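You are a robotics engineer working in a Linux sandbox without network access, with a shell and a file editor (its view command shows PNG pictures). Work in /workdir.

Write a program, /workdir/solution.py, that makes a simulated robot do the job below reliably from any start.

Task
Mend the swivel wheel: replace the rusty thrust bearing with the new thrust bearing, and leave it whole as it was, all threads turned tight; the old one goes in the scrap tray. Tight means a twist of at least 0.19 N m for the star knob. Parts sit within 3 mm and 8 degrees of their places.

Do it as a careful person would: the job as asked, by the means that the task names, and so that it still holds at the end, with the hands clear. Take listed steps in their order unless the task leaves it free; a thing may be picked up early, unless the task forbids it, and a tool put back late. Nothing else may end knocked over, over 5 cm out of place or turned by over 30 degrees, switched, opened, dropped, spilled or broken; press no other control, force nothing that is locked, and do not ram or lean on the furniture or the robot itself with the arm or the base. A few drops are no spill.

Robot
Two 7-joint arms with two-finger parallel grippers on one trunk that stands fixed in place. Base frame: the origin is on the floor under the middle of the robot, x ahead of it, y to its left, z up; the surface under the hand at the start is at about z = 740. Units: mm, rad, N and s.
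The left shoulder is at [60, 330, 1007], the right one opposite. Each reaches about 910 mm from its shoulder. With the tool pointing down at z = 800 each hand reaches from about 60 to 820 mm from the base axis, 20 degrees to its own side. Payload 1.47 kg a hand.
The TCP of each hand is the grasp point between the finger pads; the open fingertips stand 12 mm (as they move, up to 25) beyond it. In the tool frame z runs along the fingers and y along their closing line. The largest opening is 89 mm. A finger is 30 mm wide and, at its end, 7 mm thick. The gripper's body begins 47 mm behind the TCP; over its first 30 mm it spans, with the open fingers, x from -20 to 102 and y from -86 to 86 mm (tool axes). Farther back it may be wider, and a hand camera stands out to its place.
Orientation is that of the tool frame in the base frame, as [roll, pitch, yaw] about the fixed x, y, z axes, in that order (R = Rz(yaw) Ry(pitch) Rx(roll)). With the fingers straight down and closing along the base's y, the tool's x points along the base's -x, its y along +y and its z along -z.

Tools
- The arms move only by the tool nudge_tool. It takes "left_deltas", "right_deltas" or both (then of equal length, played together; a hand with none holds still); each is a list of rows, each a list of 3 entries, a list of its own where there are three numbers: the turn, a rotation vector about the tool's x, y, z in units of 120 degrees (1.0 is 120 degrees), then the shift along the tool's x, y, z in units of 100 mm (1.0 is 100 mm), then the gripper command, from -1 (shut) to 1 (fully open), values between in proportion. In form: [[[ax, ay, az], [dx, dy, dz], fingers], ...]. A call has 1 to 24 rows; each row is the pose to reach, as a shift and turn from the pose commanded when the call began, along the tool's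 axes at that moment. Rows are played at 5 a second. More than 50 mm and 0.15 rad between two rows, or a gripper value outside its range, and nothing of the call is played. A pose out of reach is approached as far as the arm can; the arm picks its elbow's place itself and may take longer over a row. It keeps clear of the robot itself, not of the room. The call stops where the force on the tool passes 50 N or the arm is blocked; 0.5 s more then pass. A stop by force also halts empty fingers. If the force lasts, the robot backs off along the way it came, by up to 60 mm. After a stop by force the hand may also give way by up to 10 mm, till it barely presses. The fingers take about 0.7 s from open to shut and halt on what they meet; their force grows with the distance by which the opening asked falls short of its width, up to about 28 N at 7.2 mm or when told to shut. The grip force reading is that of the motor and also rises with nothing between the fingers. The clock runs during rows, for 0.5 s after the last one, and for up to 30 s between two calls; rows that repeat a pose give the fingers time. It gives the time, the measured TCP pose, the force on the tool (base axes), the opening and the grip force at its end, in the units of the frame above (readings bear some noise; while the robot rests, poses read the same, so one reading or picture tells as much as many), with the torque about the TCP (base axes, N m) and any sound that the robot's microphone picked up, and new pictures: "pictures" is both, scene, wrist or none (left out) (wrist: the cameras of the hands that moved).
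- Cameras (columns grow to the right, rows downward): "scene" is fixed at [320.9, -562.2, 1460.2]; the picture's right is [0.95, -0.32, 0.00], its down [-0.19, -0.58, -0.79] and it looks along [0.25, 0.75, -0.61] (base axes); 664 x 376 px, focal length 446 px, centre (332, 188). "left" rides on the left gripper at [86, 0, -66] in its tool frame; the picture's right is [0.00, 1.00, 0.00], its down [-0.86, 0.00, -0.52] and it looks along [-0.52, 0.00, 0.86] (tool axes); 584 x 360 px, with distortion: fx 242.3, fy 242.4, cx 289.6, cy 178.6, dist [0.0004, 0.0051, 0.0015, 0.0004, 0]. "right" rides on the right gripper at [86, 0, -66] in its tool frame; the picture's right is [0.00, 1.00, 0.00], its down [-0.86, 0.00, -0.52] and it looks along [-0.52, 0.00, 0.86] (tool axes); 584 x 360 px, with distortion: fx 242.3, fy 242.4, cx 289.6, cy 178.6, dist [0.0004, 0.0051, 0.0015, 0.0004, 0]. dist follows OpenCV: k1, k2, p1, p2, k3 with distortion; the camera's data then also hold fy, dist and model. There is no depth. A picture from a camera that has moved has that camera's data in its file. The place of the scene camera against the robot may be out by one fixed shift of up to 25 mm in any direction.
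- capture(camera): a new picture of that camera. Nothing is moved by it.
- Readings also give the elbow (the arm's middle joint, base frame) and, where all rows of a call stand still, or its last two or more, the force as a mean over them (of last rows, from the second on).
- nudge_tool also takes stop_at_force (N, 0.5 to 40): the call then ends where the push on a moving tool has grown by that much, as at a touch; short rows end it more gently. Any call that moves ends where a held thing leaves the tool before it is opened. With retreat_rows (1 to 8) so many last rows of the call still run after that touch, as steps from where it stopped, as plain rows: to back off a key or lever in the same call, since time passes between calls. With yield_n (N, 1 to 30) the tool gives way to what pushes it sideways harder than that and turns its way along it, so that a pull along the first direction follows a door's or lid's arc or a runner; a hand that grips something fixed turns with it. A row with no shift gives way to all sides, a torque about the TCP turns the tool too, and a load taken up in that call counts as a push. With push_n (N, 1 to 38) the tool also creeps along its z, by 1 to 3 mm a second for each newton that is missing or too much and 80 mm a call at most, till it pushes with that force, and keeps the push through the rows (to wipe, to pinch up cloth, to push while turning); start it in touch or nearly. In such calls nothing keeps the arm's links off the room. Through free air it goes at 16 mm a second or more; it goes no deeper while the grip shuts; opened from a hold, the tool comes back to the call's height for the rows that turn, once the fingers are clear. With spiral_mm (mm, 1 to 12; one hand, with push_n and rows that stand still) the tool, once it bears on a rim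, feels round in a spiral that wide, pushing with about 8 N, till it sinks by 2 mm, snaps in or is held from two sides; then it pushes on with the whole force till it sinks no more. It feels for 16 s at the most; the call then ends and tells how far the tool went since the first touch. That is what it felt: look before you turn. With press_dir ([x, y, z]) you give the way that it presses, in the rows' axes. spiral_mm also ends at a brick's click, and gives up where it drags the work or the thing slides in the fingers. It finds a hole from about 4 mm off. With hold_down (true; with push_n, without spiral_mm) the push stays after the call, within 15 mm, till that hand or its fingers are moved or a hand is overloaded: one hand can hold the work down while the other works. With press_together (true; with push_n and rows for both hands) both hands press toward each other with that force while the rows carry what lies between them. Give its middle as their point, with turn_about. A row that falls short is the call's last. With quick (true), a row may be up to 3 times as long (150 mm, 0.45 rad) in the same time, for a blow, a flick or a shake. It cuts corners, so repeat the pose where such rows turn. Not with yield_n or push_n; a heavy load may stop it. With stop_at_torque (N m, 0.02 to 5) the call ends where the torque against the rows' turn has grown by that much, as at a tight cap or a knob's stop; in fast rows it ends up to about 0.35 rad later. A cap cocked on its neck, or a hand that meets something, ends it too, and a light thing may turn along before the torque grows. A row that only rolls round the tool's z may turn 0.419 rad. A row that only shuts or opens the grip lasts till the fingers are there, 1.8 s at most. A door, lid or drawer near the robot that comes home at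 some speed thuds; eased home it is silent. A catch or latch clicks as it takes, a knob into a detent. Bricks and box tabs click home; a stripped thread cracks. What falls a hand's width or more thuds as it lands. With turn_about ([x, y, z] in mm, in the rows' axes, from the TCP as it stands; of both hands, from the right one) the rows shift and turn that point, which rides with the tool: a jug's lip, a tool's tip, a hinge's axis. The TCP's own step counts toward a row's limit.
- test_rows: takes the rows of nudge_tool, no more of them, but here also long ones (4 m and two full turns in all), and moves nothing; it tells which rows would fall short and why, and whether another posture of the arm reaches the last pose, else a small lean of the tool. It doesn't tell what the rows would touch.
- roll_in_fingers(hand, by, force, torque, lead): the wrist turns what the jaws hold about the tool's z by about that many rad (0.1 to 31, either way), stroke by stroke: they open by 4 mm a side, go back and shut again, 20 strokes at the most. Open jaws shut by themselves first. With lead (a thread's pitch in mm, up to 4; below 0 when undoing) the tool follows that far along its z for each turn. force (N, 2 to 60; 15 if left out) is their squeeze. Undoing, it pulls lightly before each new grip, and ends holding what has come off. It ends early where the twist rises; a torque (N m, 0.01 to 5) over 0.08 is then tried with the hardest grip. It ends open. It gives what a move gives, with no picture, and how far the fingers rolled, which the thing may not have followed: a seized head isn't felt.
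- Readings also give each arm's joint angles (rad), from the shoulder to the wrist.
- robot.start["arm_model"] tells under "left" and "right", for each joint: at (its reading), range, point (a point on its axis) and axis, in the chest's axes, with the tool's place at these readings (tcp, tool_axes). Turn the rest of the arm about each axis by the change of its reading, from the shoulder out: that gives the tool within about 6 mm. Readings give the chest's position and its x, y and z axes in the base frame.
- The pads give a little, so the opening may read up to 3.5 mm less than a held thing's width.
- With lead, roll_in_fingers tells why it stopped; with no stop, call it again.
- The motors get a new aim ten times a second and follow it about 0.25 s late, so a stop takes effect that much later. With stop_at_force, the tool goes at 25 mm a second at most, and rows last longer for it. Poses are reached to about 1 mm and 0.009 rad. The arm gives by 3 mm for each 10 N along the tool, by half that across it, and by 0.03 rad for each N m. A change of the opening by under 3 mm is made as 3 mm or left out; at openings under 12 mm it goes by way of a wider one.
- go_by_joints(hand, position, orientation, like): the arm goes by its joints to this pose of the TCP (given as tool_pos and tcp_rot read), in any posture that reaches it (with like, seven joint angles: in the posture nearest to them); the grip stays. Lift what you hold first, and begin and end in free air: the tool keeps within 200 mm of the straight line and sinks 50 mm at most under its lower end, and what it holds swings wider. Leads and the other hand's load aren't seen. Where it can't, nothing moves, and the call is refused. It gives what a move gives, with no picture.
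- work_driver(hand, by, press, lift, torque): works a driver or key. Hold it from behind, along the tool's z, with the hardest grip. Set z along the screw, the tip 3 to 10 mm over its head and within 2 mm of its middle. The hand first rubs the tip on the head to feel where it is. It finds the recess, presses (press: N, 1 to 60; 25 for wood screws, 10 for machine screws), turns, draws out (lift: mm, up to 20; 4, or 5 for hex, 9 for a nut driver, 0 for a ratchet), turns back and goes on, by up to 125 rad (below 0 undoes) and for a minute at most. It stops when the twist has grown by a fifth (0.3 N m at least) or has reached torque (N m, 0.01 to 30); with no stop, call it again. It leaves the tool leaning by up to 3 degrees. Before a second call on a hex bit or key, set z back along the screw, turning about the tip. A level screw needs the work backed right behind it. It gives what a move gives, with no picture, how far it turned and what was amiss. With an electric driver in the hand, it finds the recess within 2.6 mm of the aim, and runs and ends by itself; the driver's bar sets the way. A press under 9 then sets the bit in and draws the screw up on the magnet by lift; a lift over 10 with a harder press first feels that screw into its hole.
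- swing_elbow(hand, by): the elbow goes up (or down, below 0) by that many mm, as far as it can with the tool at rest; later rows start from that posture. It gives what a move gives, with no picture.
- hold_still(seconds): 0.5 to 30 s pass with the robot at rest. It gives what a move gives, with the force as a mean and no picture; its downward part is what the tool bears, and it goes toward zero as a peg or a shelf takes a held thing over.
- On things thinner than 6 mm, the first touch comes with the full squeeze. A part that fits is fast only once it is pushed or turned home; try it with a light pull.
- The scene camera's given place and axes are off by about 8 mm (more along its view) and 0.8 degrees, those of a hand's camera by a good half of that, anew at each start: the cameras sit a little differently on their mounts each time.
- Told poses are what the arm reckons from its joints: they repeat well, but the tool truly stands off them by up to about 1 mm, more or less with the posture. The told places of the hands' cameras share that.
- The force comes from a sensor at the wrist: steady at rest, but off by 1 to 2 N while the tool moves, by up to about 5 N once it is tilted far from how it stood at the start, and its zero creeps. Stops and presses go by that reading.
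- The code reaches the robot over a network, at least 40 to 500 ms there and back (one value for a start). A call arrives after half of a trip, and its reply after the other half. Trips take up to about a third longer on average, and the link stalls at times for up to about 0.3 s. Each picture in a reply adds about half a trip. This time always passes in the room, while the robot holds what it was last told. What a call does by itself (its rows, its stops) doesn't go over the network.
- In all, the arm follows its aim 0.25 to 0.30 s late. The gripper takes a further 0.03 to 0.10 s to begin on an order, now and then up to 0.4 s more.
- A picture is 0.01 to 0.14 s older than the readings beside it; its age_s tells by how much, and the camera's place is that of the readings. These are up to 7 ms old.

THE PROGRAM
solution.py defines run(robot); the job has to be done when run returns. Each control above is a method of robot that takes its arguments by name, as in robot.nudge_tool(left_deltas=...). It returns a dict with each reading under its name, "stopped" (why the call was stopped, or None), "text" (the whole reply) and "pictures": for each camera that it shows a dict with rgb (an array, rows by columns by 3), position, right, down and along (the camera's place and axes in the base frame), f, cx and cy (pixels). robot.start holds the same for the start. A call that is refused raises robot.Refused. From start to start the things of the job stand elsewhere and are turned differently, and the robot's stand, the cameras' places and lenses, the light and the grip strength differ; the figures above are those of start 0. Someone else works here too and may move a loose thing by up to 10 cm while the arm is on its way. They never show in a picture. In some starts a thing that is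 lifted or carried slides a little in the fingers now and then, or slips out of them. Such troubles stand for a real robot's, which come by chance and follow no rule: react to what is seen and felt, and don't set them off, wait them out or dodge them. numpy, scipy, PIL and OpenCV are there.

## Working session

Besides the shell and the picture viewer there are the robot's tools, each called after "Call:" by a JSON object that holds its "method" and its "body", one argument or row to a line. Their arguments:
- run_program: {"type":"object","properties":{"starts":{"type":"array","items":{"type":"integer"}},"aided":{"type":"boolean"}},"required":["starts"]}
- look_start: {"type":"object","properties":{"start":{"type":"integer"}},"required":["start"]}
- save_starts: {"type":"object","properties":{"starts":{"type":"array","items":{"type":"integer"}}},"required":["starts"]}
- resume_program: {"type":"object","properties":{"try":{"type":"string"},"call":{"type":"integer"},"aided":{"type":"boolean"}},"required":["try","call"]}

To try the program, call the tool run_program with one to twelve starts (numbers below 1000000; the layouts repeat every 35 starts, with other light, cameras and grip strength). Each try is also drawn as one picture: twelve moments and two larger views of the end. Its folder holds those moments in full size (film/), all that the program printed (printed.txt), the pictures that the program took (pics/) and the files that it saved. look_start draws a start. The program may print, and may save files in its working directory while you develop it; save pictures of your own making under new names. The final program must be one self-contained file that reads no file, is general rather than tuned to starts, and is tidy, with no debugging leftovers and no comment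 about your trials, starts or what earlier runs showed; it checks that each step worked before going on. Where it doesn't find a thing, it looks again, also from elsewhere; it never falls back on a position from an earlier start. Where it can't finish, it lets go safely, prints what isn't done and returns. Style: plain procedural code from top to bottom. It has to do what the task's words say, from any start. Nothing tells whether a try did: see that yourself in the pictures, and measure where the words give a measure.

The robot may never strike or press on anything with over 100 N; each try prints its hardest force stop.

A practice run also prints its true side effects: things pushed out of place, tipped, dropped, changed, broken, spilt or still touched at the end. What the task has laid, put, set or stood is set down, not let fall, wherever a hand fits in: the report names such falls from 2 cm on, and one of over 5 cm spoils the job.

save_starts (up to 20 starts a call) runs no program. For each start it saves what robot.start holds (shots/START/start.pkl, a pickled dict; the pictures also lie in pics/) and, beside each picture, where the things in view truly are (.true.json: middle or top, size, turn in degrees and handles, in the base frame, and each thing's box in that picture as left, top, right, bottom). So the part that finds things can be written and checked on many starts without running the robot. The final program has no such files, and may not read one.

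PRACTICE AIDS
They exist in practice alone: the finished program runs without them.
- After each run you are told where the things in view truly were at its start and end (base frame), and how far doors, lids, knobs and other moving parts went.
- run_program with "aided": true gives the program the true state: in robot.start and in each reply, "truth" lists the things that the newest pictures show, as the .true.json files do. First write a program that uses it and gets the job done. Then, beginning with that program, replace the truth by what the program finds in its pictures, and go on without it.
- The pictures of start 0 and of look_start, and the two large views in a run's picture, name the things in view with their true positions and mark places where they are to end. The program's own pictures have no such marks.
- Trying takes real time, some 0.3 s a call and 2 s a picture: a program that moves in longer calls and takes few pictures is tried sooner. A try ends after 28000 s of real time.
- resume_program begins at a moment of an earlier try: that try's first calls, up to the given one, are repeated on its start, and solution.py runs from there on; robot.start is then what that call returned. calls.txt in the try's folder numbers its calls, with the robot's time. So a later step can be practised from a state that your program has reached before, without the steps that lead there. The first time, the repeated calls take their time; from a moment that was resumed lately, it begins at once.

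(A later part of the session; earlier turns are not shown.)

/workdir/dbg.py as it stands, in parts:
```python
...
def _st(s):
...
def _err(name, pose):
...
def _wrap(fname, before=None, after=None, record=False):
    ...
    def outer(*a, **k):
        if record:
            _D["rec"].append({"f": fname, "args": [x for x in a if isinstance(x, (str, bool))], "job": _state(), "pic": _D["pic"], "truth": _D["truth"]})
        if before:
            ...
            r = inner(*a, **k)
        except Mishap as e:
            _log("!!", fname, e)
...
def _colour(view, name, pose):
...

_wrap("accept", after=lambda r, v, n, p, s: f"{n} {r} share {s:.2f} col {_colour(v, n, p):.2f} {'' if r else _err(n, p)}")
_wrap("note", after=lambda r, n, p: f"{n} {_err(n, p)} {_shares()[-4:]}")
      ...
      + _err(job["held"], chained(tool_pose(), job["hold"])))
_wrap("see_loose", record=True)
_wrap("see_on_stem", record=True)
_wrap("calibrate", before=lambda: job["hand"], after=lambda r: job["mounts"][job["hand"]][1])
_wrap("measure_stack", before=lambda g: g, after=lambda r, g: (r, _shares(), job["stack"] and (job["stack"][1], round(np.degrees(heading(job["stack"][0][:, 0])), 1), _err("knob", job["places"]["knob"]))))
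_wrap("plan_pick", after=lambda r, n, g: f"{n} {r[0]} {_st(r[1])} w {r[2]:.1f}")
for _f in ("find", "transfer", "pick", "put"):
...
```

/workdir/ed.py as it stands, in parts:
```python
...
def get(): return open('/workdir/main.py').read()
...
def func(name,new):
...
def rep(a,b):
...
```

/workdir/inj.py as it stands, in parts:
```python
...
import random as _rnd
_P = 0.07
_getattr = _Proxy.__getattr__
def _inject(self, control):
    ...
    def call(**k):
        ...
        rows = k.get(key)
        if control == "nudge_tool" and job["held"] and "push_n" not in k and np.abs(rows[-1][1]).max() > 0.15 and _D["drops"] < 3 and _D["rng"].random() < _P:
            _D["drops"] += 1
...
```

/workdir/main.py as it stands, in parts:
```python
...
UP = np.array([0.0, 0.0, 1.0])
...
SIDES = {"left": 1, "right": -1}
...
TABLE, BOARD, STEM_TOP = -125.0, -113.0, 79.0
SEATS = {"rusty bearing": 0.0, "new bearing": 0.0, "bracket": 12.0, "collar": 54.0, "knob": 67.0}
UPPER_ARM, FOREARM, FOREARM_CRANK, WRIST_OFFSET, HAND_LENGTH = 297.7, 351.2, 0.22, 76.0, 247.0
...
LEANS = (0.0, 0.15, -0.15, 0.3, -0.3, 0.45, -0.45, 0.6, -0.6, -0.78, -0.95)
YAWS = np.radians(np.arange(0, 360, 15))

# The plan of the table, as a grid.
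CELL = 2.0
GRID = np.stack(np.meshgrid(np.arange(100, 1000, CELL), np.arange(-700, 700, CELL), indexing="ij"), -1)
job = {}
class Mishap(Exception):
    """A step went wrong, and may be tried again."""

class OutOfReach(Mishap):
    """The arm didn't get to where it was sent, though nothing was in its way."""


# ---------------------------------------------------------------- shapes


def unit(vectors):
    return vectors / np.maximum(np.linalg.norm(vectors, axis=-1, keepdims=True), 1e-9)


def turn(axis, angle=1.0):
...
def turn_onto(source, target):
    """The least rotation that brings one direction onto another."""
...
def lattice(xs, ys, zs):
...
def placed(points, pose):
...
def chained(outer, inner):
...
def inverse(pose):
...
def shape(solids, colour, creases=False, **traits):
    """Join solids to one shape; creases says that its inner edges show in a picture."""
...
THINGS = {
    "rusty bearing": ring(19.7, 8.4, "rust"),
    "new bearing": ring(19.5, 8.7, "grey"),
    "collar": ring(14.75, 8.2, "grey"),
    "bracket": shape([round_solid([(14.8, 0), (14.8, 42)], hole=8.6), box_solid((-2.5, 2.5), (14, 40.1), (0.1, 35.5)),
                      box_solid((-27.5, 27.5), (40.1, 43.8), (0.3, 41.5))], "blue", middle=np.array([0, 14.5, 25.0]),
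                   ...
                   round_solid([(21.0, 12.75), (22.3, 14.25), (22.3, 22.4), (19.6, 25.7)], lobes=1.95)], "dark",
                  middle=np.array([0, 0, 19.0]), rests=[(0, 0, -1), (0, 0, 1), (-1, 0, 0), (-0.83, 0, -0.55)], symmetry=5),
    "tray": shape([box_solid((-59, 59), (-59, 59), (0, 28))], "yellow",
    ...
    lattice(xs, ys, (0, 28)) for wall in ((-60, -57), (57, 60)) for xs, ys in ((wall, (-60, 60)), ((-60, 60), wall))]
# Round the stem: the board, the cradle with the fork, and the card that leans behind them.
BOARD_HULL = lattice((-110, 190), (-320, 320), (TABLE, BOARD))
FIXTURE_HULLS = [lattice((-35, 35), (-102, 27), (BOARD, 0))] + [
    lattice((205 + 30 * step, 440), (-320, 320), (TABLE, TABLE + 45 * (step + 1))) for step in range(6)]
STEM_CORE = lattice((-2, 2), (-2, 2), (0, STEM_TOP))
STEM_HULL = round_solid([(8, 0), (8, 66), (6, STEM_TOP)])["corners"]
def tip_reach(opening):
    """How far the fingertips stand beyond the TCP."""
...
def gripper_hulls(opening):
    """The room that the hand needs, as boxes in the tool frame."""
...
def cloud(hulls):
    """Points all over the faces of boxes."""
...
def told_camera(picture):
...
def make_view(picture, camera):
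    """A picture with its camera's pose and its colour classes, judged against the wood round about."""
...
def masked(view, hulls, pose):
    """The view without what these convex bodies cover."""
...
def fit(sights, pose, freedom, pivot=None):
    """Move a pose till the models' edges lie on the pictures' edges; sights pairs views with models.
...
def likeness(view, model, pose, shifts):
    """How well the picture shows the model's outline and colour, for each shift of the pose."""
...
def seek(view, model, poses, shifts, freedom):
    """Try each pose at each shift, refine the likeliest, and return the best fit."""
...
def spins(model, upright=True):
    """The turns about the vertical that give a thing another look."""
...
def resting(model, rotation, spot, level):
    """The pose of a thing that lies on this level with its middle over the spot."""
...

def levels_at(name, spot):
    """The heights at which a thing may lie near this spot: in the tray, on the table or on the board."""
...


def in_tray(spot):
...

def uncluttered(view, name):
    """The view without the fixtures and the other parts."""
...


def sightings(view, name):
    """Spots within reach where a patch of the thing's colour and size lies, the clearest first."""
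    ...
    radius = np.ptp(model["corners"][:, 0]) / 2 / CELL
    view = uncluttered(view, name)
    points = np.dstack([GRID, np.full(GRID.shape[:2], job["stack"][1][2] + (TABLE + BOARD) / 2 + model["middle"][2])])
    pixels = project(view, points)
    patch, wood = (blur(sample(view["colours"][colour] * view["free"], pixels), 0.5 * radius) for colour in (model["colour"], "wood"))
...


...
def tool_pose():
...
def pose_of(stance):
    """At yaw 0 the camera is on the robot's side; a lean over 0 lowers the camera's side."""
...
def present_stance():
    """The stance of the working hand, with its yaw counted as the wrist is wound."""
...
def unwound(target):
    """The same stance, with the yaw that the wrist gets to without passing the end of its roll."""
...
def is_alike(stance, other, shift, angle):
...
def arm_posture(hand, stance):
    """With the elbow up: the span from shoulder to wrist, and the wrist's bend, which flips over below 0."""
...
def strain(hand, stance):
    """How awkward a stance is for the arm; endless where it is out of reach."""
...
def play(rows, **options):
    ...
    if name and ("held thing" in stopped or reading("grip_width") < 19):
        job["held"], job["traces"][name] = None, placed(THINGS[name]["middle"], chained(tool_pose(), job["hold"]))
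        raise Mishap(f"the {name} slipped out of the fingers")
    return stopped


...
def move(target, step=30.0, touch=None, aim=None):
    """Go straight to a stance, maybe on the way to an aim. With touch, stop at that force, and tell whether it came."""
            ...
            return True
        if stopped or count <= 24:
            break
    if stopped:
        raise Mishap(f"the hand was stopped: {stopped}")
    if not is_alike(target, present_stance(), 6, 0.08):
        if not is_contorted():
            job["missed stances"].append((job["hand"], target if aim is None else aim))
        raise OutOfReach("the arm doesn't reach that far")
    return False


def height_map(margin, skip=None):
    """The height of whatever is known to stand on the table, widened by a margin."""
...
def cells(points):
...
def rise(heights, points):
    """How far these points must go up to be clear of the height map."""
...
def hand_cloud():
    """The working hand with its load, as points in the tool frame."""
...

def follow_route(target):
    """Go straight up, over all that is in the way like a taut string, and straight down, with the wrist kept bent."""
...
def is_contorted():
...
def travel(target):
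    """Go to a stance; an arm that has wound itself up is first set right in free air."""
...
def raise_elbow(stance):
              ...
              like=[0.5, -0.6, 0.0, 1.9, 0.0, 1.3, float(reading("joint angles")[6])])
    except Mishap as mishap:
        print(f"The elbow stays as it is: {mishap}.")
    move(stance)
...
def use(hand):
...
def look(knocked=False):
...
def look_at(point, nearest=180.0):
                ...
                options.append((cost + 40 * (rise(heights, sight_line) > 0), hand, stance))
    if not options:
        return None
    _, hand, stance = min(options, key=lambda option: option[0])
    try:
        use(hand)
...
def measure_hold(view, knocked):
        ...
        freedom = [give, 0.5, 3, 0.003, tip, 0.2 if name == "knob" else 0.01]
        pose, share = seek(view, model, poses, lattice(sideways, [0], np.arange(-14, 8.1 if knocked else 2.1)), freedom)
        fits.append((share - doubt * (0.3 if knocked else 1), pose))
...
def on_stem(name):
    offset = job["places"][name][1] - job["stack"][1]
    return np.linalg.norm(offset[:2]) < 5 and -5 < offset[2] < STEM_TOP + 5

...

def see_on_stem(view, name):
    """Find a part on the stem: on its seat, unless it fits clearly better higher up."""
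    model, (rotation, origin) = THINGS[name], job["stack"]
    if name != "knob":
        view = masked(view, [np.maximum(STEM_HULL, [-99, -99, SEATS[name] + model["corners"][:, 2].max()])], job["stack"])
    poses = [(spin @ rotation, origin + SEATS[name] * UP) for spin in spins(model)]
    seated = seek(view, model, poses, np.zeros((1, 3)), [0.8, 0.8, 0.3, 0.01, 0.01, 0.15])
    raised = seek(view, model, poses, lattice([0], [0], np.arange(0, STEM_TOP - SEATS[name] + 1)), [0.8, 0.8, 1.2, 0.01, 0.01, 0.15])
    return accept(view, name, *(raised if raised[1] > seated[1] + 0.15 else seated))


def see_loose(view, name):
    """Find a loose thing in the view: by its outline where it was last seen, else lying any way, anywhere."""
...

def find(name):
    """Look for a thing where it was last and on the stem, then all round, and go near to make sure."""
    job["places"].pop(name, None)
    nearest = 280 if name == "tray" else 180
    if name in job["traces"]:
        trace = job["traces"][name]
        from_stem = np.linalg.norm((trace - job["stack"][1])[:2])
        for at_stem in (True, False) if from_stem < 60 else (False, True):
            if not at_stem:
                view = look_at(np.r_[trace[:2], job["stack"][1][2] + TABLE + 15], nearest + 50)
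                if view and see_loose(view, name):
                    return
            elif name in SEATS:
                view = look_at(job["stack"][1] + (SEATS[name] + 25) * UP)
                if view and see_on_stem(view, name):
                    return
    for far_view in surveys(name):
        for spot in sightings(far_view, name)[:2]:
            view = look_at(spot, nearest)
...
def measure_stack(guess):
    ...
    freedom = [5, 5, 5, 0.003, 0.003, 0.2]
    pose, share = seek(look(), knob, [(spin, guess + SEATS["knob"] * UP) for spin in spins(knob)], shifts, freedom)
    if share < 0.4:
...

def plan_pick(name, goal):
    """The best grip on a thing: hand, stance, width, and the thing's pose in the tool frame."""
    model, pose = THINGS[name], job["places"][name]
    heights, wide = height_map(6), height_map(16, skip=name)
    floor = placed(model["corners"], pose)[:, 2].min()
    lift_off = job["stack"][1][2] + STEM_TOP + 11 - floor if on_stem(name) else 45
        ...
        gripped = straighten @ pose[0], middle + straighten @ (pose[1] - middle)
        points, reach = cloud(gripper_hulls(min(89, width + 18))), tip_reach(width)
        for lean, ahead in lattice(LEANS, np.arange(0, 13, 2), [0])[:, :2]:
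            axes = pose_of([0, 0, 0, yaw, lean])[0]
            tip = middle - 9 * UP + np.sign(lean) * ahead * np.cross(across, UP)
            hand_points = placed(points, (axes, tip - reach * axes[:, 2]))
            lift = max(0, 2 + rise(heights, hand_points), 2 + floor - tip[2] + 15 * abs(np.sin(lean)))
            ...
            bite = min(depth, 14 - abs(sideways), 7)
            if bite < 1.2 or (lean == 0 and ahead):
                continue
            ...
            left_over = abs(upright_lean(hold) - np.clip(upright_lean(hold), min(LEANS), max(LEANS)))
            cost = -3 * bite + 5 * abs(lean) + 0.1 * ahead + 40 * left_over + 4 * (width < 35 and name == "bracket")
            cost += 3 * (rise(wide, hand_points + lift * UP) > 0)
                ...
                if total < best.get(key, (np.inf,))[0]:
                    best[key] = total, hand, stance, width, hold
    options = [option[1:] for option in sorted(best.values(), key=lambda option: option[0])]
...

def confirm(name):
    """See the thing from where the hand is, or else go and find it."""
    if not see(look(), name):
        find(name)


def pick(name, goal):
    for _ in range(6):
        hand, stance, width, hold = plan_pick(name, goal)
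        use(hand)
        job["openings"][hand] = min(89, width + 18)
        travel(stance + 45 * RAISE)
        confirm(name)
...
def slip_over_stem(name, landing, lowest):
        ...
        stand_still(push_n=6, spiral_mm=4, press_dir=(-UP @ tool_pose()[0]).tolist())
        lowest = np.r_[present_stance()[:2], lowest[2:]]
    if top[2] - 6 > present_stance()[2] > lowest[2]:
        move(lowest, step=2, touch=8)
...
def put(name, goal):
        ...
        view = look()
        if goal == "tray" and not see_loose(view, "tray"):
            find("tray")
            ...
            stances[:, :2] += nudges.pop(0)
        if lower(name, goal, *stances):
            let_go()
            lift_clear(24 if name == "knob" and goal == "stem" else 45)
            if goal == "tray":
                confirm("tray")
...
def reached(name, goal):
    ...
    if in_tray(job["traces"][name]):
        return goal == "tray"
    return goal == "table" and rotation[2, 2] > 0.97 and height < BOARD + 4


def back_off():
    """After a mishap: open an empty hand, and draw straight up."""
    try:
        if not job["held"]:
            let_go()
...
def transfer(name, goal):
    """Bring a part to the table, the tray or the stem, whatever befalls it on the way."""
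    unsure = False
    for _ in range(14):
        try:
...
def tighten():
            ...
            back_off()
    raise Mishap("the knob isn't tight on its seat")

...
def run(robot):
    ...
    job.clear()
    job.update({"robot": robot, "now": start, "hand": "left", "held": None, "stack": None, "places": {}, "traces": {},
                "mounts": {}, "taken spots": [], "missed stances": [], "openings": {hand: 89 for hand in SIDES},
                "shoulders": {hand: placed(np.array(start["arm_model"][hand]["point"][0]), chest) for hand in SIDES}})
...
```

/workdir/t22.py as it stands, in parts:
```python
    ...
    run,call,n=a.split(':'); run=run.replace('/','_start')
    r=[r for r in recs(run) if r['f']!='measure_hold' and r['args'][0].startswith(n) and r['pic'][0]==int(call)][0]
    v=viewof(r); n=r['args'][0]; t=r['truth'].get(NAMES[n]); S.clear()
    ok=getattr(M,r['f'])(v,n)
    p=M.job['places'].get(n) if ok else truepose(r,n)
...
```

```bash
cd /workdir && cat ed.py && cat > p1.py <<'E'
from ed import *

rep('''class OutOfReach(Mishap):
    """The arm didn't get to where it was sent, though nothing was in its way."""
''','''class OutOfReach(Mishap):
    """The arm didn't get to where it was sent, though nothing was in its way."""


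class Slip(Mishap):
    """The load got away from the fingers."""


class Stuck(Exception):
    """The job can't go on."""
''')
rep('''                  middle=np.array([0, 0, 19.0]), rests=[(0, 0, -1), (0, 0, 1), (-1, 0, 0), (-0.83, 0, -0.55)], symmetry=5),''',
'''                  middle=np.array([0, 0, 19.0]), symmetry=5,
                  rests=[(0, 0, -1), (0, 0, 1)] + [(np.cos(angle), np.sin(angle), dip)
                                                   for angle in np.radians([0, 18, 36, 54]) for dip in (0, -0.66)]),''')
rep('''# Round the stem: the board, the cradle with the fork, and the card that leans behind them.
BOARD_HULL = lattice((-110, 190), (-320, 320), (TABLE, BOARD))
FIXTURE_HULLS = [lattice((-35, 35), (-102, 27), (BOARD, 0))] + [
    lattice((205 + 30 * step, 440), (-320, 320), (TABLE, TABLE + 45 * (step + 1))) for step in range(6)]
''','''# Round the stem: the board, the fork with its wheel and cradle, and the card that leans behind them.
BOARD_HULL = lattice((-110, 190), (-320, 320), (TABLE, BOARD))
FORK_HULL = lattice((-25, 25), (-53, 27), (BOARD, 0))
FIXTURE_HULLS = [FORK_HULL, lattice((-18, 18), (-92, -53), (BOARD, -12)), lattice((-34, 34), (-103, 27), (BOARD, -57))] + [
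    lattice((205 + 30 * step, 440), (-320, 320), (TABLE, TABLE + 45 * (step + 1))) for step in range(6)]
''')
rep('''# The plan of the table, as a grid.''','''# How a loose thing is sought round a spot: the shifts to try, and the freedom of the fit.
NEARBY = np.stack(np.meshgrid(np.arange(-16, 16.1, 2), np.arange(-16, 16.1, 2), [0]), -1).reshape(-1, 3)
LYING, PROPPED = [4, 4, 1.2, 0.005, 0.005, 0.15], [4, 4, 6, 0.25, 0.25, 0.15]

# The plan of the table, as a grid.''')

func('seek','''def seek(views, model, poses, shifts, freedom):
    """Try each pose at each shift, refine the likeliest, and return the best fit."""
    tried = []
    for rotation, origin in poses:
        scores = sum(likeness(view, model, (rotation, origin), shifts) for view in views)
        tried.append((scores.max(), (rotation, origin + shifts[scores.argmax()])))
    tried.sort(key=lambda entry: -entry[0])
    sights = [(view, model) for view in views]
    return max((fit(sights, pose, freedom) for _, pose in tried[:8]), key=lambda entry: entry[1])
''')
func('levels_at','''def depth_within(hull, spot):
    """How far a spot lies within the ground plan of a box that stands round the stem."""
    flat = placed(spot, inverse(job["stack"]))[:2]
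    return min(*(flat - hull.min(0)[:2]), *(hull.max(0)[:2] - flat))


def levels_at(name, spot):
    """The heights at which a thing may lie near this spot: in the tray, on the fork, the table or the board."""
    if name != "tray" and in_tray(spot):
        return [job["places"]["tray"][1][2] + 4]
    if depth_within(FORK_HULL, spot) > 0:
        return [job["stack"][1][2]]
    depth = depth_within(BOARD_HULL, spot)
    return [job["stack"][1][2] + level for level, likely in ((TABLE, depth < 20), (BOARD, depth > -20)) if likely]
''')
func('uncluttered','''def uncluttered(view, name, level):
    """The view without the other parts, and without the fixtures that stand higher than this level."""
    higher = [hull for hull in [STEM_HULL] + FIXTURE_HULLS if job["stack"][1][2] + hull[:, 2].max() > level + 1]
    view = masked(view, higher, job["stack"])
    for other, pose in job["places"].items():
        if other not in (name, "tray"):
            view = masked(view, THINGS[other]["hulls"], pose)
    return view
''')
rep('''    view = uncluttered(view, name)
    points = np.dstack([GRID, np.full(GRID.shape[:2], job["stack"][1][2] + (TABLE + BOARD) / 2 + model["middle"][2])])
''','''    level = job["stack"][1][2] + (TABLE + BOARD) / 2
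    view = uncluttered(view, name, level)
    points = np.dstack([GRID, np.full(GRID.shape[:2], level + model["middle"][2])])
''')
rep('''        job["held"], job["traces"][name] = None, placed(THINGS[name]["middle"], chained(tool_pose(), job["hold"]))
        raise Mishap(''','''        job["held"], job["traces"][name] = None, placed(THINGS[name]["middle"], chained(tool_pose(), job["hold"]))
        raise Slip(''')
rep('''        if stopped or count <= 24:
            break
    if stopped:
        raise Mishap(f"the hand was stopped: {stopped}")
    if not is_alike(target, present_stance(), 6, 0.08):
        if not is_contorted():
            job["missed stances"].append((job["hand"], target if aim is None else aim))
        raise OutOfReach("the arm doesn't reach that far")
    return False
''','''        if stopped:
            raise Mishap(f"the hand was stopped: {stopped}")
        if count <= 24 and is_alike(target, present_stance(), 6, 0.08):
            return False
        if is_alike(start, present_stance(), 4, 0.04):
            break
    if not is_contorted():
        job["missed stances"].append((job["hand"], target if aim is None else aim))
    raise OutOfReach("the arm doesn't reach that far")
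''')
func('follow_route','''def easy_lean(stance):
    """The lean nearest to this stance's that neither stretches the arm nor flips the wrist."""
    for change in sorted(np.linspace(-0.9, 0.9, 37), key=abs):
        span, bend = arm_posture(job["hand"], np.r_[stance[:4], stance[4] + change])
        if span < UPPER_ARM + FOREARM - 12 and bend > 0.15 and -1.1 < stance[4] + change < 0.75:
            return stance[4] + change
    return stance[4]


def follow_route(target):
    """Go straight up, over all that is in the way like a taut string, and straight down."""
    heights, points = np.maximum(height_map(14), job["stack"][1][2] + TABLE + 30), hand_cloud()
    path = np.linspace(present_stance(), unwound(target), 30)
    direct = path[:, 2].copy()
    for _ in range(2):
        path[1:-1, 4] = [easy_lean(stance) for stance in path[1:-1]]
        clear = [stance[2] + 11 + rise(heights, placed(points, pose_of(stance))) for stance in path]
        path[:, 2] = np.maximum(direct, [max(clear[max(0, index - 1):index + 2]) for index in range(len(path))])
    if path[0, 2] > direct[0] + 2:
        move(path[0], aim=target)
    while len(path) > 1:
        cuts = [np.linspace(path[0], path[end], end + 1) - path[:end + 1] for end in range(1, len(path))]
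        path = path[max(len(cut) - 1 for cut in cuts if cut[:, 2].min() > -3 and np.abs(cut[:, 4]).max() < 0.08):]
        move(path[0], aim=target)
    if path[0, 2] > direct[-1]:
        move(target)
''')
func('look_at','''def look_at(point, nearest=180.0, unlike=None):
    """A view of a point from as near as the arms and the room allow, and from another side than the view unlike."""
    heights, points, options = height_map(14), hand_cloud(), []
    axes, eye = job["mounts"][job["hand"]]
    for hand in [job["hand"]] if job["held"] or unlike else SIDES:
        for distance, yaw, lean in lattice(nearest + np.array([0, 60, 140]), YAWS, (0, 0.3, -0.3, -0.6)):
            stance = np.r_[point - pose_of([0, 0, 0, yaw, lean])[0] @ (eye + distance * axes[:, 2]), yaw, lean]
            sight_line = np.linspace(placed(eye, pose_of(stance)), point, 20)[:-3]
            if unlike and unit(sight_line[0] - point) @ unit(unlike["camera"][1] - point) > 0.83:
                continue
            cost = strain(hand, stance) + distance / 10 + 6 * abs(lean) + effort(hand, stance)
            if cost < np.inf and rise(heights, placed(points, pose_of(stance))) < -11:
                options.append((cost + 40 * (rise(heights, sight_line) > 0), hand, stance))
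    if not options:
        return None
    _, hand, stance = min(options, key=lambda option: option[0])
    try:
        use(hand)
        travel(stance)
    except OutOfReach:
        return None
    return look()
''')
rep('pose, share = seek(view, model, poses, lattice(sideways','pose, share = seek([view], model, poses, lattice(sideways')
rep('seek(look(), knob,','seek([look()], knob,')
rep('return np.linalg.norm(offset[:2]) < 5 and','return np.linalg.norm(offset[:2]) < 7 and')
func('accept','''def accept(views, name, pose, share, least):
    """Note a thing's pose if its colour is there, and at least so much of its outline."""
    colour = np.mean([colour_share(view, THINGS[name], pose) for view in views])
    if share < least or colour < 0.22 or share + colour < least + 0.5:
        return False
    note(name, pose)
    return True
''')
func('see_on_stem','''def see_on_stem(view, name):
    """Find a part on the stem: on its seat, unless it fits clearly better higher up or with the stem swayed."""
    model, (rotation, origin) = THINGS[name], job["stack"]
    if name != "knob":
        view = masked(view, [np.maximum(STEM_HULL, [-99, -99, SEATS[name] + model["corners"][:, 2].max()])], job["stack"])
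    poses = [(spin @ rotation, origin + SEATS[name] * UP) for spin in spins(model)]
    aside, higher, fits = np.arange(-4, 4.1), np.arange(0, STEM_TOP - SEATS[name] + 1), []
    for doubt, sway, heights, give in ((0, [0], [0], 0.3), (0.12, aside, [0], 0.3), (0.15, [0], higher, 1.2)):
        pose, share = seek([view], model, poses, lattice(sway, sway, heights), [0.8, 0.8, give, 0.01, 0.01, 0.15])
        fits.append((share - doubt, pose, share))
    return accept([view], name, *max(fits, key=lambda entry: entry[0])[1:], 0.4)
''')
func('see_loose','''def see_unmoved(view, name):
    """Find a loose thing about where it was last, and lying the same way; if it hasn't moved, its outline will do."""
    model, rotation, middle = THINGS[name], job["places"][name][0], job["traces"][name]
    down = min((rotation @ unit(np.array(rest, float)) for rest in model["rests"]), key=lambda way: way[2])
    if down[2] < -0.98:
        rotation = turn_onto(down, -UP) @ rotation
    levels = levels_at(name, middle)
    view = uncluttered(view, name, levels[0])
    pose, share = seek([view], model, [resting(model, rotation, middle, level) for level in levels], NEARBY, LYING)
    if share > 0.55 and np.linalg.norm(placed(model["middle"], pose) - middle) < 8:
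        note(name, pose)
        return True
    return accept([view], name, pose, share, 0.42)


def see_loose(views, name, spot):
    """Find a thing that lies any way near a spot; with two views it may also be propped against something."""
    model, levels = THINGS[name], levels_at(name, spot)
    views = [uncluttered(view, name, levels[0]) for view in views]
    poses = [resting(model, spin @ turn_onto(np.array(down, float), -UP), spot, level)
             for down in model["rests"] for spin in spins(model, down[2] in (-1, 1)) for level in levels]
    pose, share = seek(views, model, poses, NEARBY, LYING)
    if len(views) == 1:
        return accept(views, name, pose, share, 0.28)
    propped = seek(views, model, poses, NEARBY + 3 * UP, PROPPED) if share < 0.6 else (pose, share)
    return accept(views, name, *(propped if propped[1] > share + 0.12 else (pose, share)), 0.42)
''')
func('see','''def examine(name, spot):
    """Go near a spot and, if the thing seems to lie there, make sure from a second side."""
    nearest, trace = 280 if name == "tray" else 180, job["traces"].get(name)
    view = look_at(spot, nearest)
    if not view:
        return False
    spot = next((seen for seen in sightings(view, name) if np.linalg.norm(seen - spot) < 50), spot)
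    if not see_loose([view], name, spot):
        return False
    second = look_at(job["traces"][name], nearest, unlike=view)
    if see_loose([view, second or view], name, job["traces"][name]):
        return True
    del job["places"][name]
    job["traces"][name] = trace
    return False
''')
func('surveys','''def surveys(name, attempt):
    """Views of the table from one side after another; till a thing was first seen, those of the start."""
    if job["traces"].get(name) is None:
        yield from job["first views"]
    for offset in ((-160, 0), (0, 160), (0, -160), (100, 0), (-200, 250), (-200, -250), (120, 250), (120, -250)):
        view = look_at(placed(np.array([*offset, TABLE]), job["stack"]), 330 - 60 * attempt)
        if view:
            yield view
    picture = job["robot"].capture(camera="scene")["pictures"]["scene"]
    yield make_view(picture, told_camera(picture))


def search(view, name):
    return view is not None and any(examine(name, spot) for spot in sightings(view, name)[:2])


def search_stem(name):
    view = look_at(job["stack"][1] + (SEATS[name] + 25) * UP)
    return view is not None and see_on_stem(view, name)
''')
func('find','''def find(name):
    """Look for a thing where it was last, on the stem and the fork, and then all round."""
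    job["places"].pop(name, None)
    trace, origin = job["traces"].get(name), job["stack"][1]
    for attempt in range(3):
        if trace is not None:
            is_part, near_stem = name in SEATS, np.linalg.norm((trace - origin)[:2]) < 60
            below = np.r_[trace[:2], origin[2] + TABLE + 15]
            if is_part and near_stem and search_stem(name):
                return
            if search(look_at(below, 230 if is_part else 330), name) or not near_stem and examine(name, below):
                return
            if is_part and (examine(name, placed(np.array([0, -37, 6.0]), job["stack"])) or search_stem(name)):
                return
        if any(search(view, name) for view in surveys(name, attempt)):
            return
    raise Stuck(f"the {name} isn't to be seen")
''')
func('confirm','''def confirm(name):
    """See the thing from where the hand is, or else go and find it."""
    view = look()
    if not (see_on_stem if on_stem(name) else see_unmoved)(view, name):
        find(name)
''')
rep('if goal == "tray" and not see_loose(view, "tray"):','if goal == "tray" and not see_unmoved(view, "tray"):')

# grips
rep('''def plan_pick(name, goal):
    """The best grip on a thing: hand, stance, width, and the thing's pose in the tool frame."""
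    model, pose = THINGS[name], job["places"][name]
    heights, wide = height_map(6), height_map(16, skip=name)
''','''def plan_pick(name, goal, margin=6):
    """The best grip on a thing: hand, stance, opening, width, and the thing's pose in the tool frame."""
    model, pose = THINGS[name], job["places"][name]
    heights, wide = height_map(margin), height_map(16, skip=name)
''')
rep('''        points, reach = cloud(gripper_hulls(min(89, width + 18))), tip_reach(width)
        for lean, ahead in lattice(LEANS, np.arange(0, 13, 2), [0])[:, :2]:
            axes = pose_of([0, 0, 0, yaw, lean])[0]
            tip = middle - 9 * UP + np.sign(lean) * ahead * np.cross(across, UP)
''','''        opening = min(89, width + 6 + 2 * margin)
        points, reach = cloud(gripper_hulls(opening)), tip_reach(width)
        for lean, ahead in lattice(LEANS, np.arange(-12, 13, 2), [0])[:, :2]:
            if margin > 2 and ahead and lean * ahead <= 0:
                continue
            axes = pose_of([0, 0, 0, yaw, lean])[0]
            tip = middle - 9 * UP + ahead * np.cross(across, UP)
''')
rep('if bite < 1.2 or (lean == 0 and ahead):','if bite < 1.2:')
rep('0.1 * ahead + 40','0.1 * abs(ahead) + 40')
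rep('best[key] = total, hand, stance, width, hold','best[key] = total, hand, stance, opening, width, hold')
rep('''    if not options:
        raise Mishap(f"there is no room to take the {name}")
    return next((option for option in options if goal == "table" or plan_put(option[0], name, *option[2:], goal)), options[0])
''','''    if not options and margin > 2:
        return plan_pick(name, goal, 2)
    if not options:
        raise Mishap(f"there is no room to take the {name}")
    return next((option for option in options if goal == "table" or plan_put(option[0], name, *option[3:], goal)), options[0])
''')
rep('''        hand, stance, width, hold = plan_pick(name, goal)
        use(hand)
        job["openings"][hand] = min(89, width + 18)
''','''        hand, stance, opening, width, hold = plan_pick(name, goal)
        use(hand)
        job["openings"][hand] = opening
''')
rep('''        hand, stance, width, hold = plan_pick(name, goal)
        if hand ==''','''        hand, stance, opening, width, hold = plan_pick(name, goal)
        if hand ==''')
rep('''    job["openings"][hand] = min(89, width + 18)
    move(stance + 40''','''    job["openings"][hand] = opening
    move(stance + 40''')
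rep('''        lowest = np.r_[present_stance()[:2], lowest[2:]]
''','''        if present_stance()[2] < top[2] - 15:
            move(np.r_[top[:2], present_stance()[2], top[3:]], step=1, touch=8)
        else:
            lowest = np.r_[present_stance()[:2], lowest[2:]]
''')
rep('''        if lower(name, goal, *stances):
            let_go()
''','''        if lower(name, goal, *stances):
            job["fallen"] = False
            let_go()
''')
rep('''        return goal == "tray"
''','''        return goal == "tray" and not job["fallen"]
''')
rep('''    unsure = False
    for _ in range(14):''','''    unsure = job["fallen"] = False
    for _ in range(14):''')
rep('''            back_off()
            unsure = True
    if not reached(name, goal):
        raise Mishap(''','''            back_off()
            unsure, job["fallen"] = True, isinstance(mishap, Slip)
    if not reached(name, goal):
        raise Stuck(''')
rep('''raise Mishap("the knob isn't tight on its seat")''','''raise Stuck("the knob isn't tight on its seat")''')
rep('''    except Mishap as mishap:
        print(f"Stopped: {mishap}. Not''','''    except (Mishap, Stuck) as trouble:
        print(f"Stopped: {trouble}. Not''')
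rep('''"held": None, "stack": None, "places": {}, "traces": {},
                "mounts": {}, ''','''"held": None, "fallen": False, "stack": None,
                "places": {}, "traces": {}, "mounts": {}, ''')
E
python p1.py && python -c "import main" && grep -n "see(" main.py; cat sim.py
```

```text
"""edit helper: replace whole top-level functions in main.py"""
import re
def get(): return open('/workdir/main.py').read()
def put(s): open('/workdir/main.py','w').write(s)
def func(name,new):
    s=get(); m=re.search(r'^def '+name+r'\(.*?(?=^\S|\Z)',s,re.S|re.M) if False else None
    i=s.index('\ndef '+name+'(')+1
    m=re.search(r'\n\n\n(?=\S)|\Z',s[i:]); j=i+m.start()
    put(s[:i]+new.strip('\n')+s[j:] if new.strip() else s[:i]+s[j:].lstrip('\n'))
def rep(a,b):
    s=get(); assert s.count(a)==1,(s.count(a),a); put(s.replace(a,b))
"""kinematic stub: planning over all layouts / random drops, no vision"""
import main as M, numpy as np, json, glob, sys
from scipy.spatial.transform import Rotation
np.set_printoptions(precision=1,suppress=True,linewidth=200)
J=M.job; S={}; LOG=[]
def st(s): return f"[{s[0]:.0f} {s[1]:.0f} {s[2]:.0f} y{np.degrees(s[3])%360:.0f} l{s[4]:.2f}]"
M.present_stance=lambda: S[J['hand']].copy()
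M.tool_pose=lambda: M.pose_of(S[J['hand']])
def reading(n):
    if n=='joint angles': return np.array([0,0,0,1,0,1,0.])
    if n=='grip_width': return np.array(S['w'] if J['openings'][J['hand']]==0 else J['openings'][J['hand']])
    return np.zeros(3)
M.reading=reading
def move(target,step=30,touch=None,aim=None):
    target=M.unwound(target); h=J['hand']
    for s in np.linspace(S[h],target,12):
        sp,b=M.arm_posture(h,s); S['minb']=min(S['minb'],b); S['minsp']=min(S['minsp'],sp)
        if sp>652:
            J['missed stances'].append((h,target if aim is None else aim)); LOG.append('OOR'+st(s)); raise M.OutOfReach('far')
        S[h]=s
    S['n']+=1
    return False
M.move=move
M.play=lambda *a,**k:''
M.look=lambda **k:None
M.confirm=lambda n:None
M.see_loose=lambda v,n:True
M.find=lambda n:None
M.raise_elbow=lambda s:S.__setitem__(J['hand'],s)
M.print=lambda *a:LOG.append('!'+a[0][14:40])
pp=M.plan_pick
def plan_pick(n,g):
    r=pp(n,g); S['w']=r[2]; return r
M.plan_pick=plan_pick
th=M.take_hold
def take_hold(n,h): LOG.append(f"{n[:3]}:{J['hand'][0]}{st(S[J['hand']])}"); th(n,h)
M.take_hold=take_hold
def lower(name,goal,landing,lowest,hover):
    move(landing); LOG.append(f">{goal[:2]}{st(landing)}"); return True
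M.lower=lower
lg=M.let_go
def let_go():
    n=J['held']; lg()
    if n and not M.on_stem(n):
        R,o=J['places'][n]; m=M.THINGS[n]
        down=max((M.unit(np.array(d,float)) for d in m['rests']),key=lambda d:-(R@d)[2])
        if m['symmetry']!=1 and abs(down[2])<0.9 or m['symmetry']!=1 and abs(R[2,2])<0.6:
            r=-R[2].copy(); r[2]=0; down=M.unit(r)*np.hypot(*M.unit(np.array(m['rests'][-1],float))[:2])+M.UP*M.unit(np.array(m['rests'][-1],float))[2]
        elif m['symmetry']==0: down=-M.UP*np.sign(R[2,2])
        R=M.turn_onto(R@down,-M.UP)@R
        if m['symmetry']==0 and R[2,2]<-0.9: R=np.eye(3)
        mid=J['traces'][n]; M.note(n,M.resting(m,R,mid,M.levels_at(n,mid)[-1]))
M.let_go=let_go
def unscrew():
    M.reach_for_knob(); S['w']=44; M.take_hold('knob',M.chained(M.inverse(M.tool_pose()),J['places']['knob'])); move(M.present_stance()+M.RAISE*30)
M.unscrew=unscrew
def setup(s):
    T={t['name']:t for f in glob.glob(f'shots/{s}/pics/*.true.json') for t in (lambda j: j if isinstance(j,list) else j.get('things',j))(json.load(open(f)))}
    X,Y=T['star knob']['centre'][:2]; o=np.array([X,Y,865.]); I=np.eye(3)
    J.clear(); J.update({'held':None,'stack':(I,o),'places':{},'traces':{},'mounts':{'left':1,'right':1},'taken spots':[],'missed stances':[],'openings':{'left':89,'right':89},
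        'shoulders':{'left':np.array([60,330,1007.]),'right':np.array([60,-330,1007.])}})
    J['hand']=J['main']=min(M.SIDES,key=lambda h:np.linalg.norm(o-J['shoulders'][h])+10*M.SIDES[h])
    for n in ('rusty bearing','bracket','collar','knob'): M.note(n,(I,o+M.SEATS[n]*M.UP))
    M.note('tray',(I,np.array([X,Y-225,752.]))); M.note('new bearing',(I,np.array(T['new thrust bearing']['centre'])-[0,0,6]))
    for h in M.SIDES: S[h]=M.rest_stance(h)
    S.update(minb=9,minsp=999,n=0); LOG.clear()
    return X,Y
STEPS=[("knob", "table"), ("collar", "table"), ("bracket", "table"), ("rusty bearing", "tray"),("new bearing", "stem"), ("bracket", "stem"), ("collar", "stem"), ("knob", "stem")]
if __name__=='__main__':
    for s in map(int,sys.argv[1:]) if len(sys.argv)>1 else range(35):
        X,Y=setup(s); out=[]
        try:
            for step in STEPS:
                LOG.clear(); M.transfer(*step)
                if 'bearing' in step[0] or len(LOG)>2: out.append(' '.join(LOG))
        except M.Mishap as e: out.append(f'FAIL {e} {LOG[:6]}')
        print(s,X,Y,f"b{S['minb']:.2f} s{S['minsp']:.0f}",' | '.join(out),flush=True)
```

```bash
cd /workdir
sed -i "s/M.see_loose=lambda v,n:True/M.see_unmoved=lambda v,n:True/; s/def plan_pick(n,g):/def plan_pick(n,g,*m):/; s/r=pp(n,g); S\['w'\]=r\[2\]/r=pp(n,g,*m); S['w']=r[3]/; s/except M.Mishap as e: out/except (M.Mishap,M.Stuck) as e: out/; s/'held':None,/'held':None,'fallen':False,/" sim.py
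python - <<'E'
s=open('/workdir/sim.py').read()
a=s.index("        down=max("); b=s.index("        R=M.turn_onto(R@down")
s=s[:a]+"""        down=max((M.unit(np.array(d,float)) for d in m['rests']),key=lambda d:-(R@d)[2])
        if m['symmetry']==0: down=-M.UP*np.sign(R[2,2]) if abs(R[2,2])>0.33 else M.unit(-R[2]*[1,1,0])
        if m['symmetry']==5 and abs(down[2])<0.9: down=M.unit(M.unit(-R[2]*[1,1,0])+M.UP*(-0.66 if down[2]<-0.1 else 0))
"""+s[b:]
open('/workdir/sim.py','w').write(s)
E
cat > sim2.py <<'E'
"""random drop poses: can the planner finish?"""
from sim import *
rng=np.random.default_rng(int(sys.argv[1])); bad=0; N=int(sys.argv[2])
for k in range(N):
    X,Y=setup(int(rng.integers(35))); o=J['stack'][1]
    name=rng.choice(['knob','collar','bracket','rusty bearing','new bearing']); m=M.THINGS[name]
    park={'knob':(-185,0),'collar':(-185,-100),'bracket':(-185,100)}
    for n,p in park.items(): M.note(n,(np.eye(3),o+[*p,M.TABLE]))
    M.note('rusty bearing',(np.eye(3),np.array([X,Y-225,756.])))
    if name!='new bearing' and name!='rusty bearing': M.note('new bearing',(np.eye(3),o.copy()))
    del J['places'][name]; H=M.height_map(0)
    while True:
        spot=o+[rng.normal(-70,90),rng.normal(-110 if name[0]=='r' else 0,90),0]
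        if k%12==0 and name in('rusty bearing','collar'): spot=o+[0,-40,0]
        down=m['rests'][0 if rng.random()<.5 else rng.integers(len(m['rests']))]
        R=M.turn(M.UP,rng.random()*6.3)@M.turn_onto(np.array(down,float),-M.UP)
        ok=False
        for lv in M.levels_at(name,spot):
            pose=M.resting(m,R,spot,lv); P=M.placed(m['corners'],pose)
            if abs(H[M.cells(P)].max()-lv)<1 and abs(H[M.cells(spot[None])][0]-lv)<1 and spot[0]>320: ok=True; break
        if ok: break
    M.note(name,pose); goal='tray' if name[0]=='r' else 'stem'
    try: M.transfer(name,goal); r=''
    except (M.Mishap,M.Stuck) as e: r='FAIL'; bad+=1
    if r or len(LOG)>6: print(r,X,Y,name,np.round(spot-o)[:2],np.round(down,1),len(LOG),*[l[:44] for l in LOG[:3]],flush=True)
print('bad',bad,'of',N)
E
(timeout 550 python sim2.py 1 60 > v/s1.txt 2>&1 &) ; timeout 550 python sim2.py 2 60 > v/s2.txt 2>&1; sleep 20; cat v/s1.txt v/s2.txt | cut -c1-190
```

```text
Traceback (most recent call last):
  File "/workdir/main.py", line 1278, in transfer
    pick(name, goal)
    ~~~~^^^^^^^^^^^^
  File "/workdir/main.py", line 1099, in pick
    hand, stance, opening, width, hold = plan_pick(name, goal)
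                                         ~~~~~~~~~^^^^^^^^^^^^
  File "/workdir/sim.py", line 33, in plan_pick
    r=pp(n,g,*m); S['w']=r[3]; return r
  File "/workdir/main.py", line 1022, in plan_pick
    return plan_pick(name, goal, 2)
  File "/workdir/sim.py", line 33, in plan_pick
    r=pp(n,g,*m); S['w']=r[3]; return r
  File "/workdir/main.py", line 1024, in plan_pick
    raise Mishap(f"there is no room to take the {name}")
main.Mishap: there is no room to take the bracket

During handling of the above exception, another exception occurred:

Traceback (most recent call last):
  File "/workdir/main.py", line 1260, in back_off
    lift_clear(20)
    ~~~~~~~~~~^^^^
  File "/workdir/main.py", line 655, in lift_clear
    return not move(start + RAISE * lift, step=5, touch=10)
               ~~~~^^^^^^^^^^^^^^^^^^^^^^^^^^^^^^^^^^^^^^^^
  File "/workdir/sim.py", line 19, in move
    J['missed stances'].append((h,target if aim is None else aim)); LOG.append('OOR'+st(s)); raise M.OutOfReach('far')
                                                                                             ^^^^^^^^^^^^^^^^^^^^^^^^^
main.OutOfReach: far

During handling of the above exception, another exception occurred:

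Traceback (most recent call last):
  File "/workdir/sim2.py", line 23, in <module>
    try: M.transfer(name,goal); r=''
         ~~~~~~~~~~^^^^^^^^^^^
  File "/workdir/main.py", line 1284, in transfer
    back_off()
    ~~~~~~~~^^
  File "/workdir/main.py", line 1262, in back_off
    print(mishap)
    ~~~~~^^^^^^^^
  File "/workdir/sim.py", line 30, in <lambda>
    M.print=lambda *a:LOG.append('!'+a[0][14:40])
                                     ~~~~^^^^^^^
TypeError: 'OutOfReach' object is not subscriptable
```

```bash
cd /workdir && pkill -f sim2.py; sed -i "s/LOG.append('!'+a\[0\]\[14:40\])/LOG.append('!'+str(a[0])[14:40])/" sim.py; export OMP_NUM_THREADS=1 OPENBLAS_NUM_THREADS=1; (timeout 560 python sim2.py 1 60 > v/s1.txt 2>&1 &) ; timeout 560 python sim2.py 2 60 > v/s2.txt 2>&1; sleep 5; cat v/s1.txt v/s2.txt | cut -c1-190
```

```text
bad 0 of 60
FAIL 675.0 150.0 bracket [ 92. -69.] [ 0  0 -1] 20 !there is no room to take t !there is no room to take t !there is no room to take t
FAIL 625.0 50.0 new bearing [ 85. -26.] [ 0  0 -1] 20 !there is no room to take t !there is no room to take t !there is no room to take t
FAIL 575.0 -50.0 rusty bearing [-18. -24.] [1 0 0] 20 !there is no room to take t !there is no room to take t !there is no room to take t
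FAIL 675.0 50.0 collar [-60. -68.] [1 0 0] 20 !there is no room to take t !there is no room to take t !there is no room to take t
FAIL 575.0 150.0 new bearing [-62. -45.] [1 0 0] 20 !there is no room to take t !there is no room to take t !there is no room to take t
FAIL 575.0 100.0 collar [-53. -64.] [1 0 0] 20 !there is no room to take t !there is no room to take t !there is no room to take t
FAIL 575.0 -50.0 bracket [-59. -21.] [ 0  0 -1] 20 !there is no room to take t !there is no room to take t !there is no room to take t
bad 7 of 60
```

```bash
cd /workdir && python - <<'E'
s=open('dbg.py').read()
s=s.replace('''_wrap("accept", after=lambda r, v, n, p, s: f"{n} {r} share {s:.2f} col {_colour(v, n, p):.2f} {'' if r else _err(n, p)}")''',
'''_wrap("accept", after=lambda r, v, n, p, s, l: f"{n} {r} x{len(v)} share {s:.2f} col {np.mean([_colour(w, n, p) for w in v]):.2f} {'' if r else _err(n, p)}")''')
s=s.replace('''_wrap("see_loose", record=True)''','''_wrap("see_loose", record=True)
_wrap("see_unmoved", record=True)''')
s=s.replace('''"args": [x for x in a if isinstance(x, (str, bool))],''','''"args": [x for x in a if isinstance(x, (str, bool, np.ndarray))], "nviews": len(a[0]) if isinstance(a[0], list) else 0,''')
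s=s.replace('after=lambda r, n, g: f"{n} {r[0]} {_st(r[1])} w {r[2]:.1f}")','after=lambda r, n, g, *m: f"{n} {r[0]} {_st(r[1])} w {r[3]:.1f} {m}")')
s=s.replace("except Mishap as e:","except (Mishap, Stuck) as e:")
open('dbg.py','w').write(s)
s=open('t22.py').read()
s=s.replace("r=[r for r in recs(run) if r['f']!='measure_hold' and r['args'][0].startswith(n) and r['pic'][0]==int(call)][0]",
"R=recs(run); i=[i for i,r in enumerate(R) if r['f']!='measure_hold' and r['args'][0].startswith(n) and r['pic'][0]==int(call)][0]; r=R[i]\n    vs=[viewof([q for q in R[:i] if q['f']=='see_loose'][-1])] if r.get('nviews')==2 else []")
s=s.replace("ok=getattr(M,r['f'])(v,n)","ok=getattr(M,r['f'])(vs+[v] if r['f']=='see_loose' else v,*r['args'])")
open('t22.py','w').write(s)
E
sed -i 's/^_P = 0.07/_P = 0.08/; s/_D\["drops"\] < 3/_D["drops"] < 2/' inj.py
cat main.py dbg.py inj.py > solution.py && python -c "import solution"
```

```text
(no output)
```

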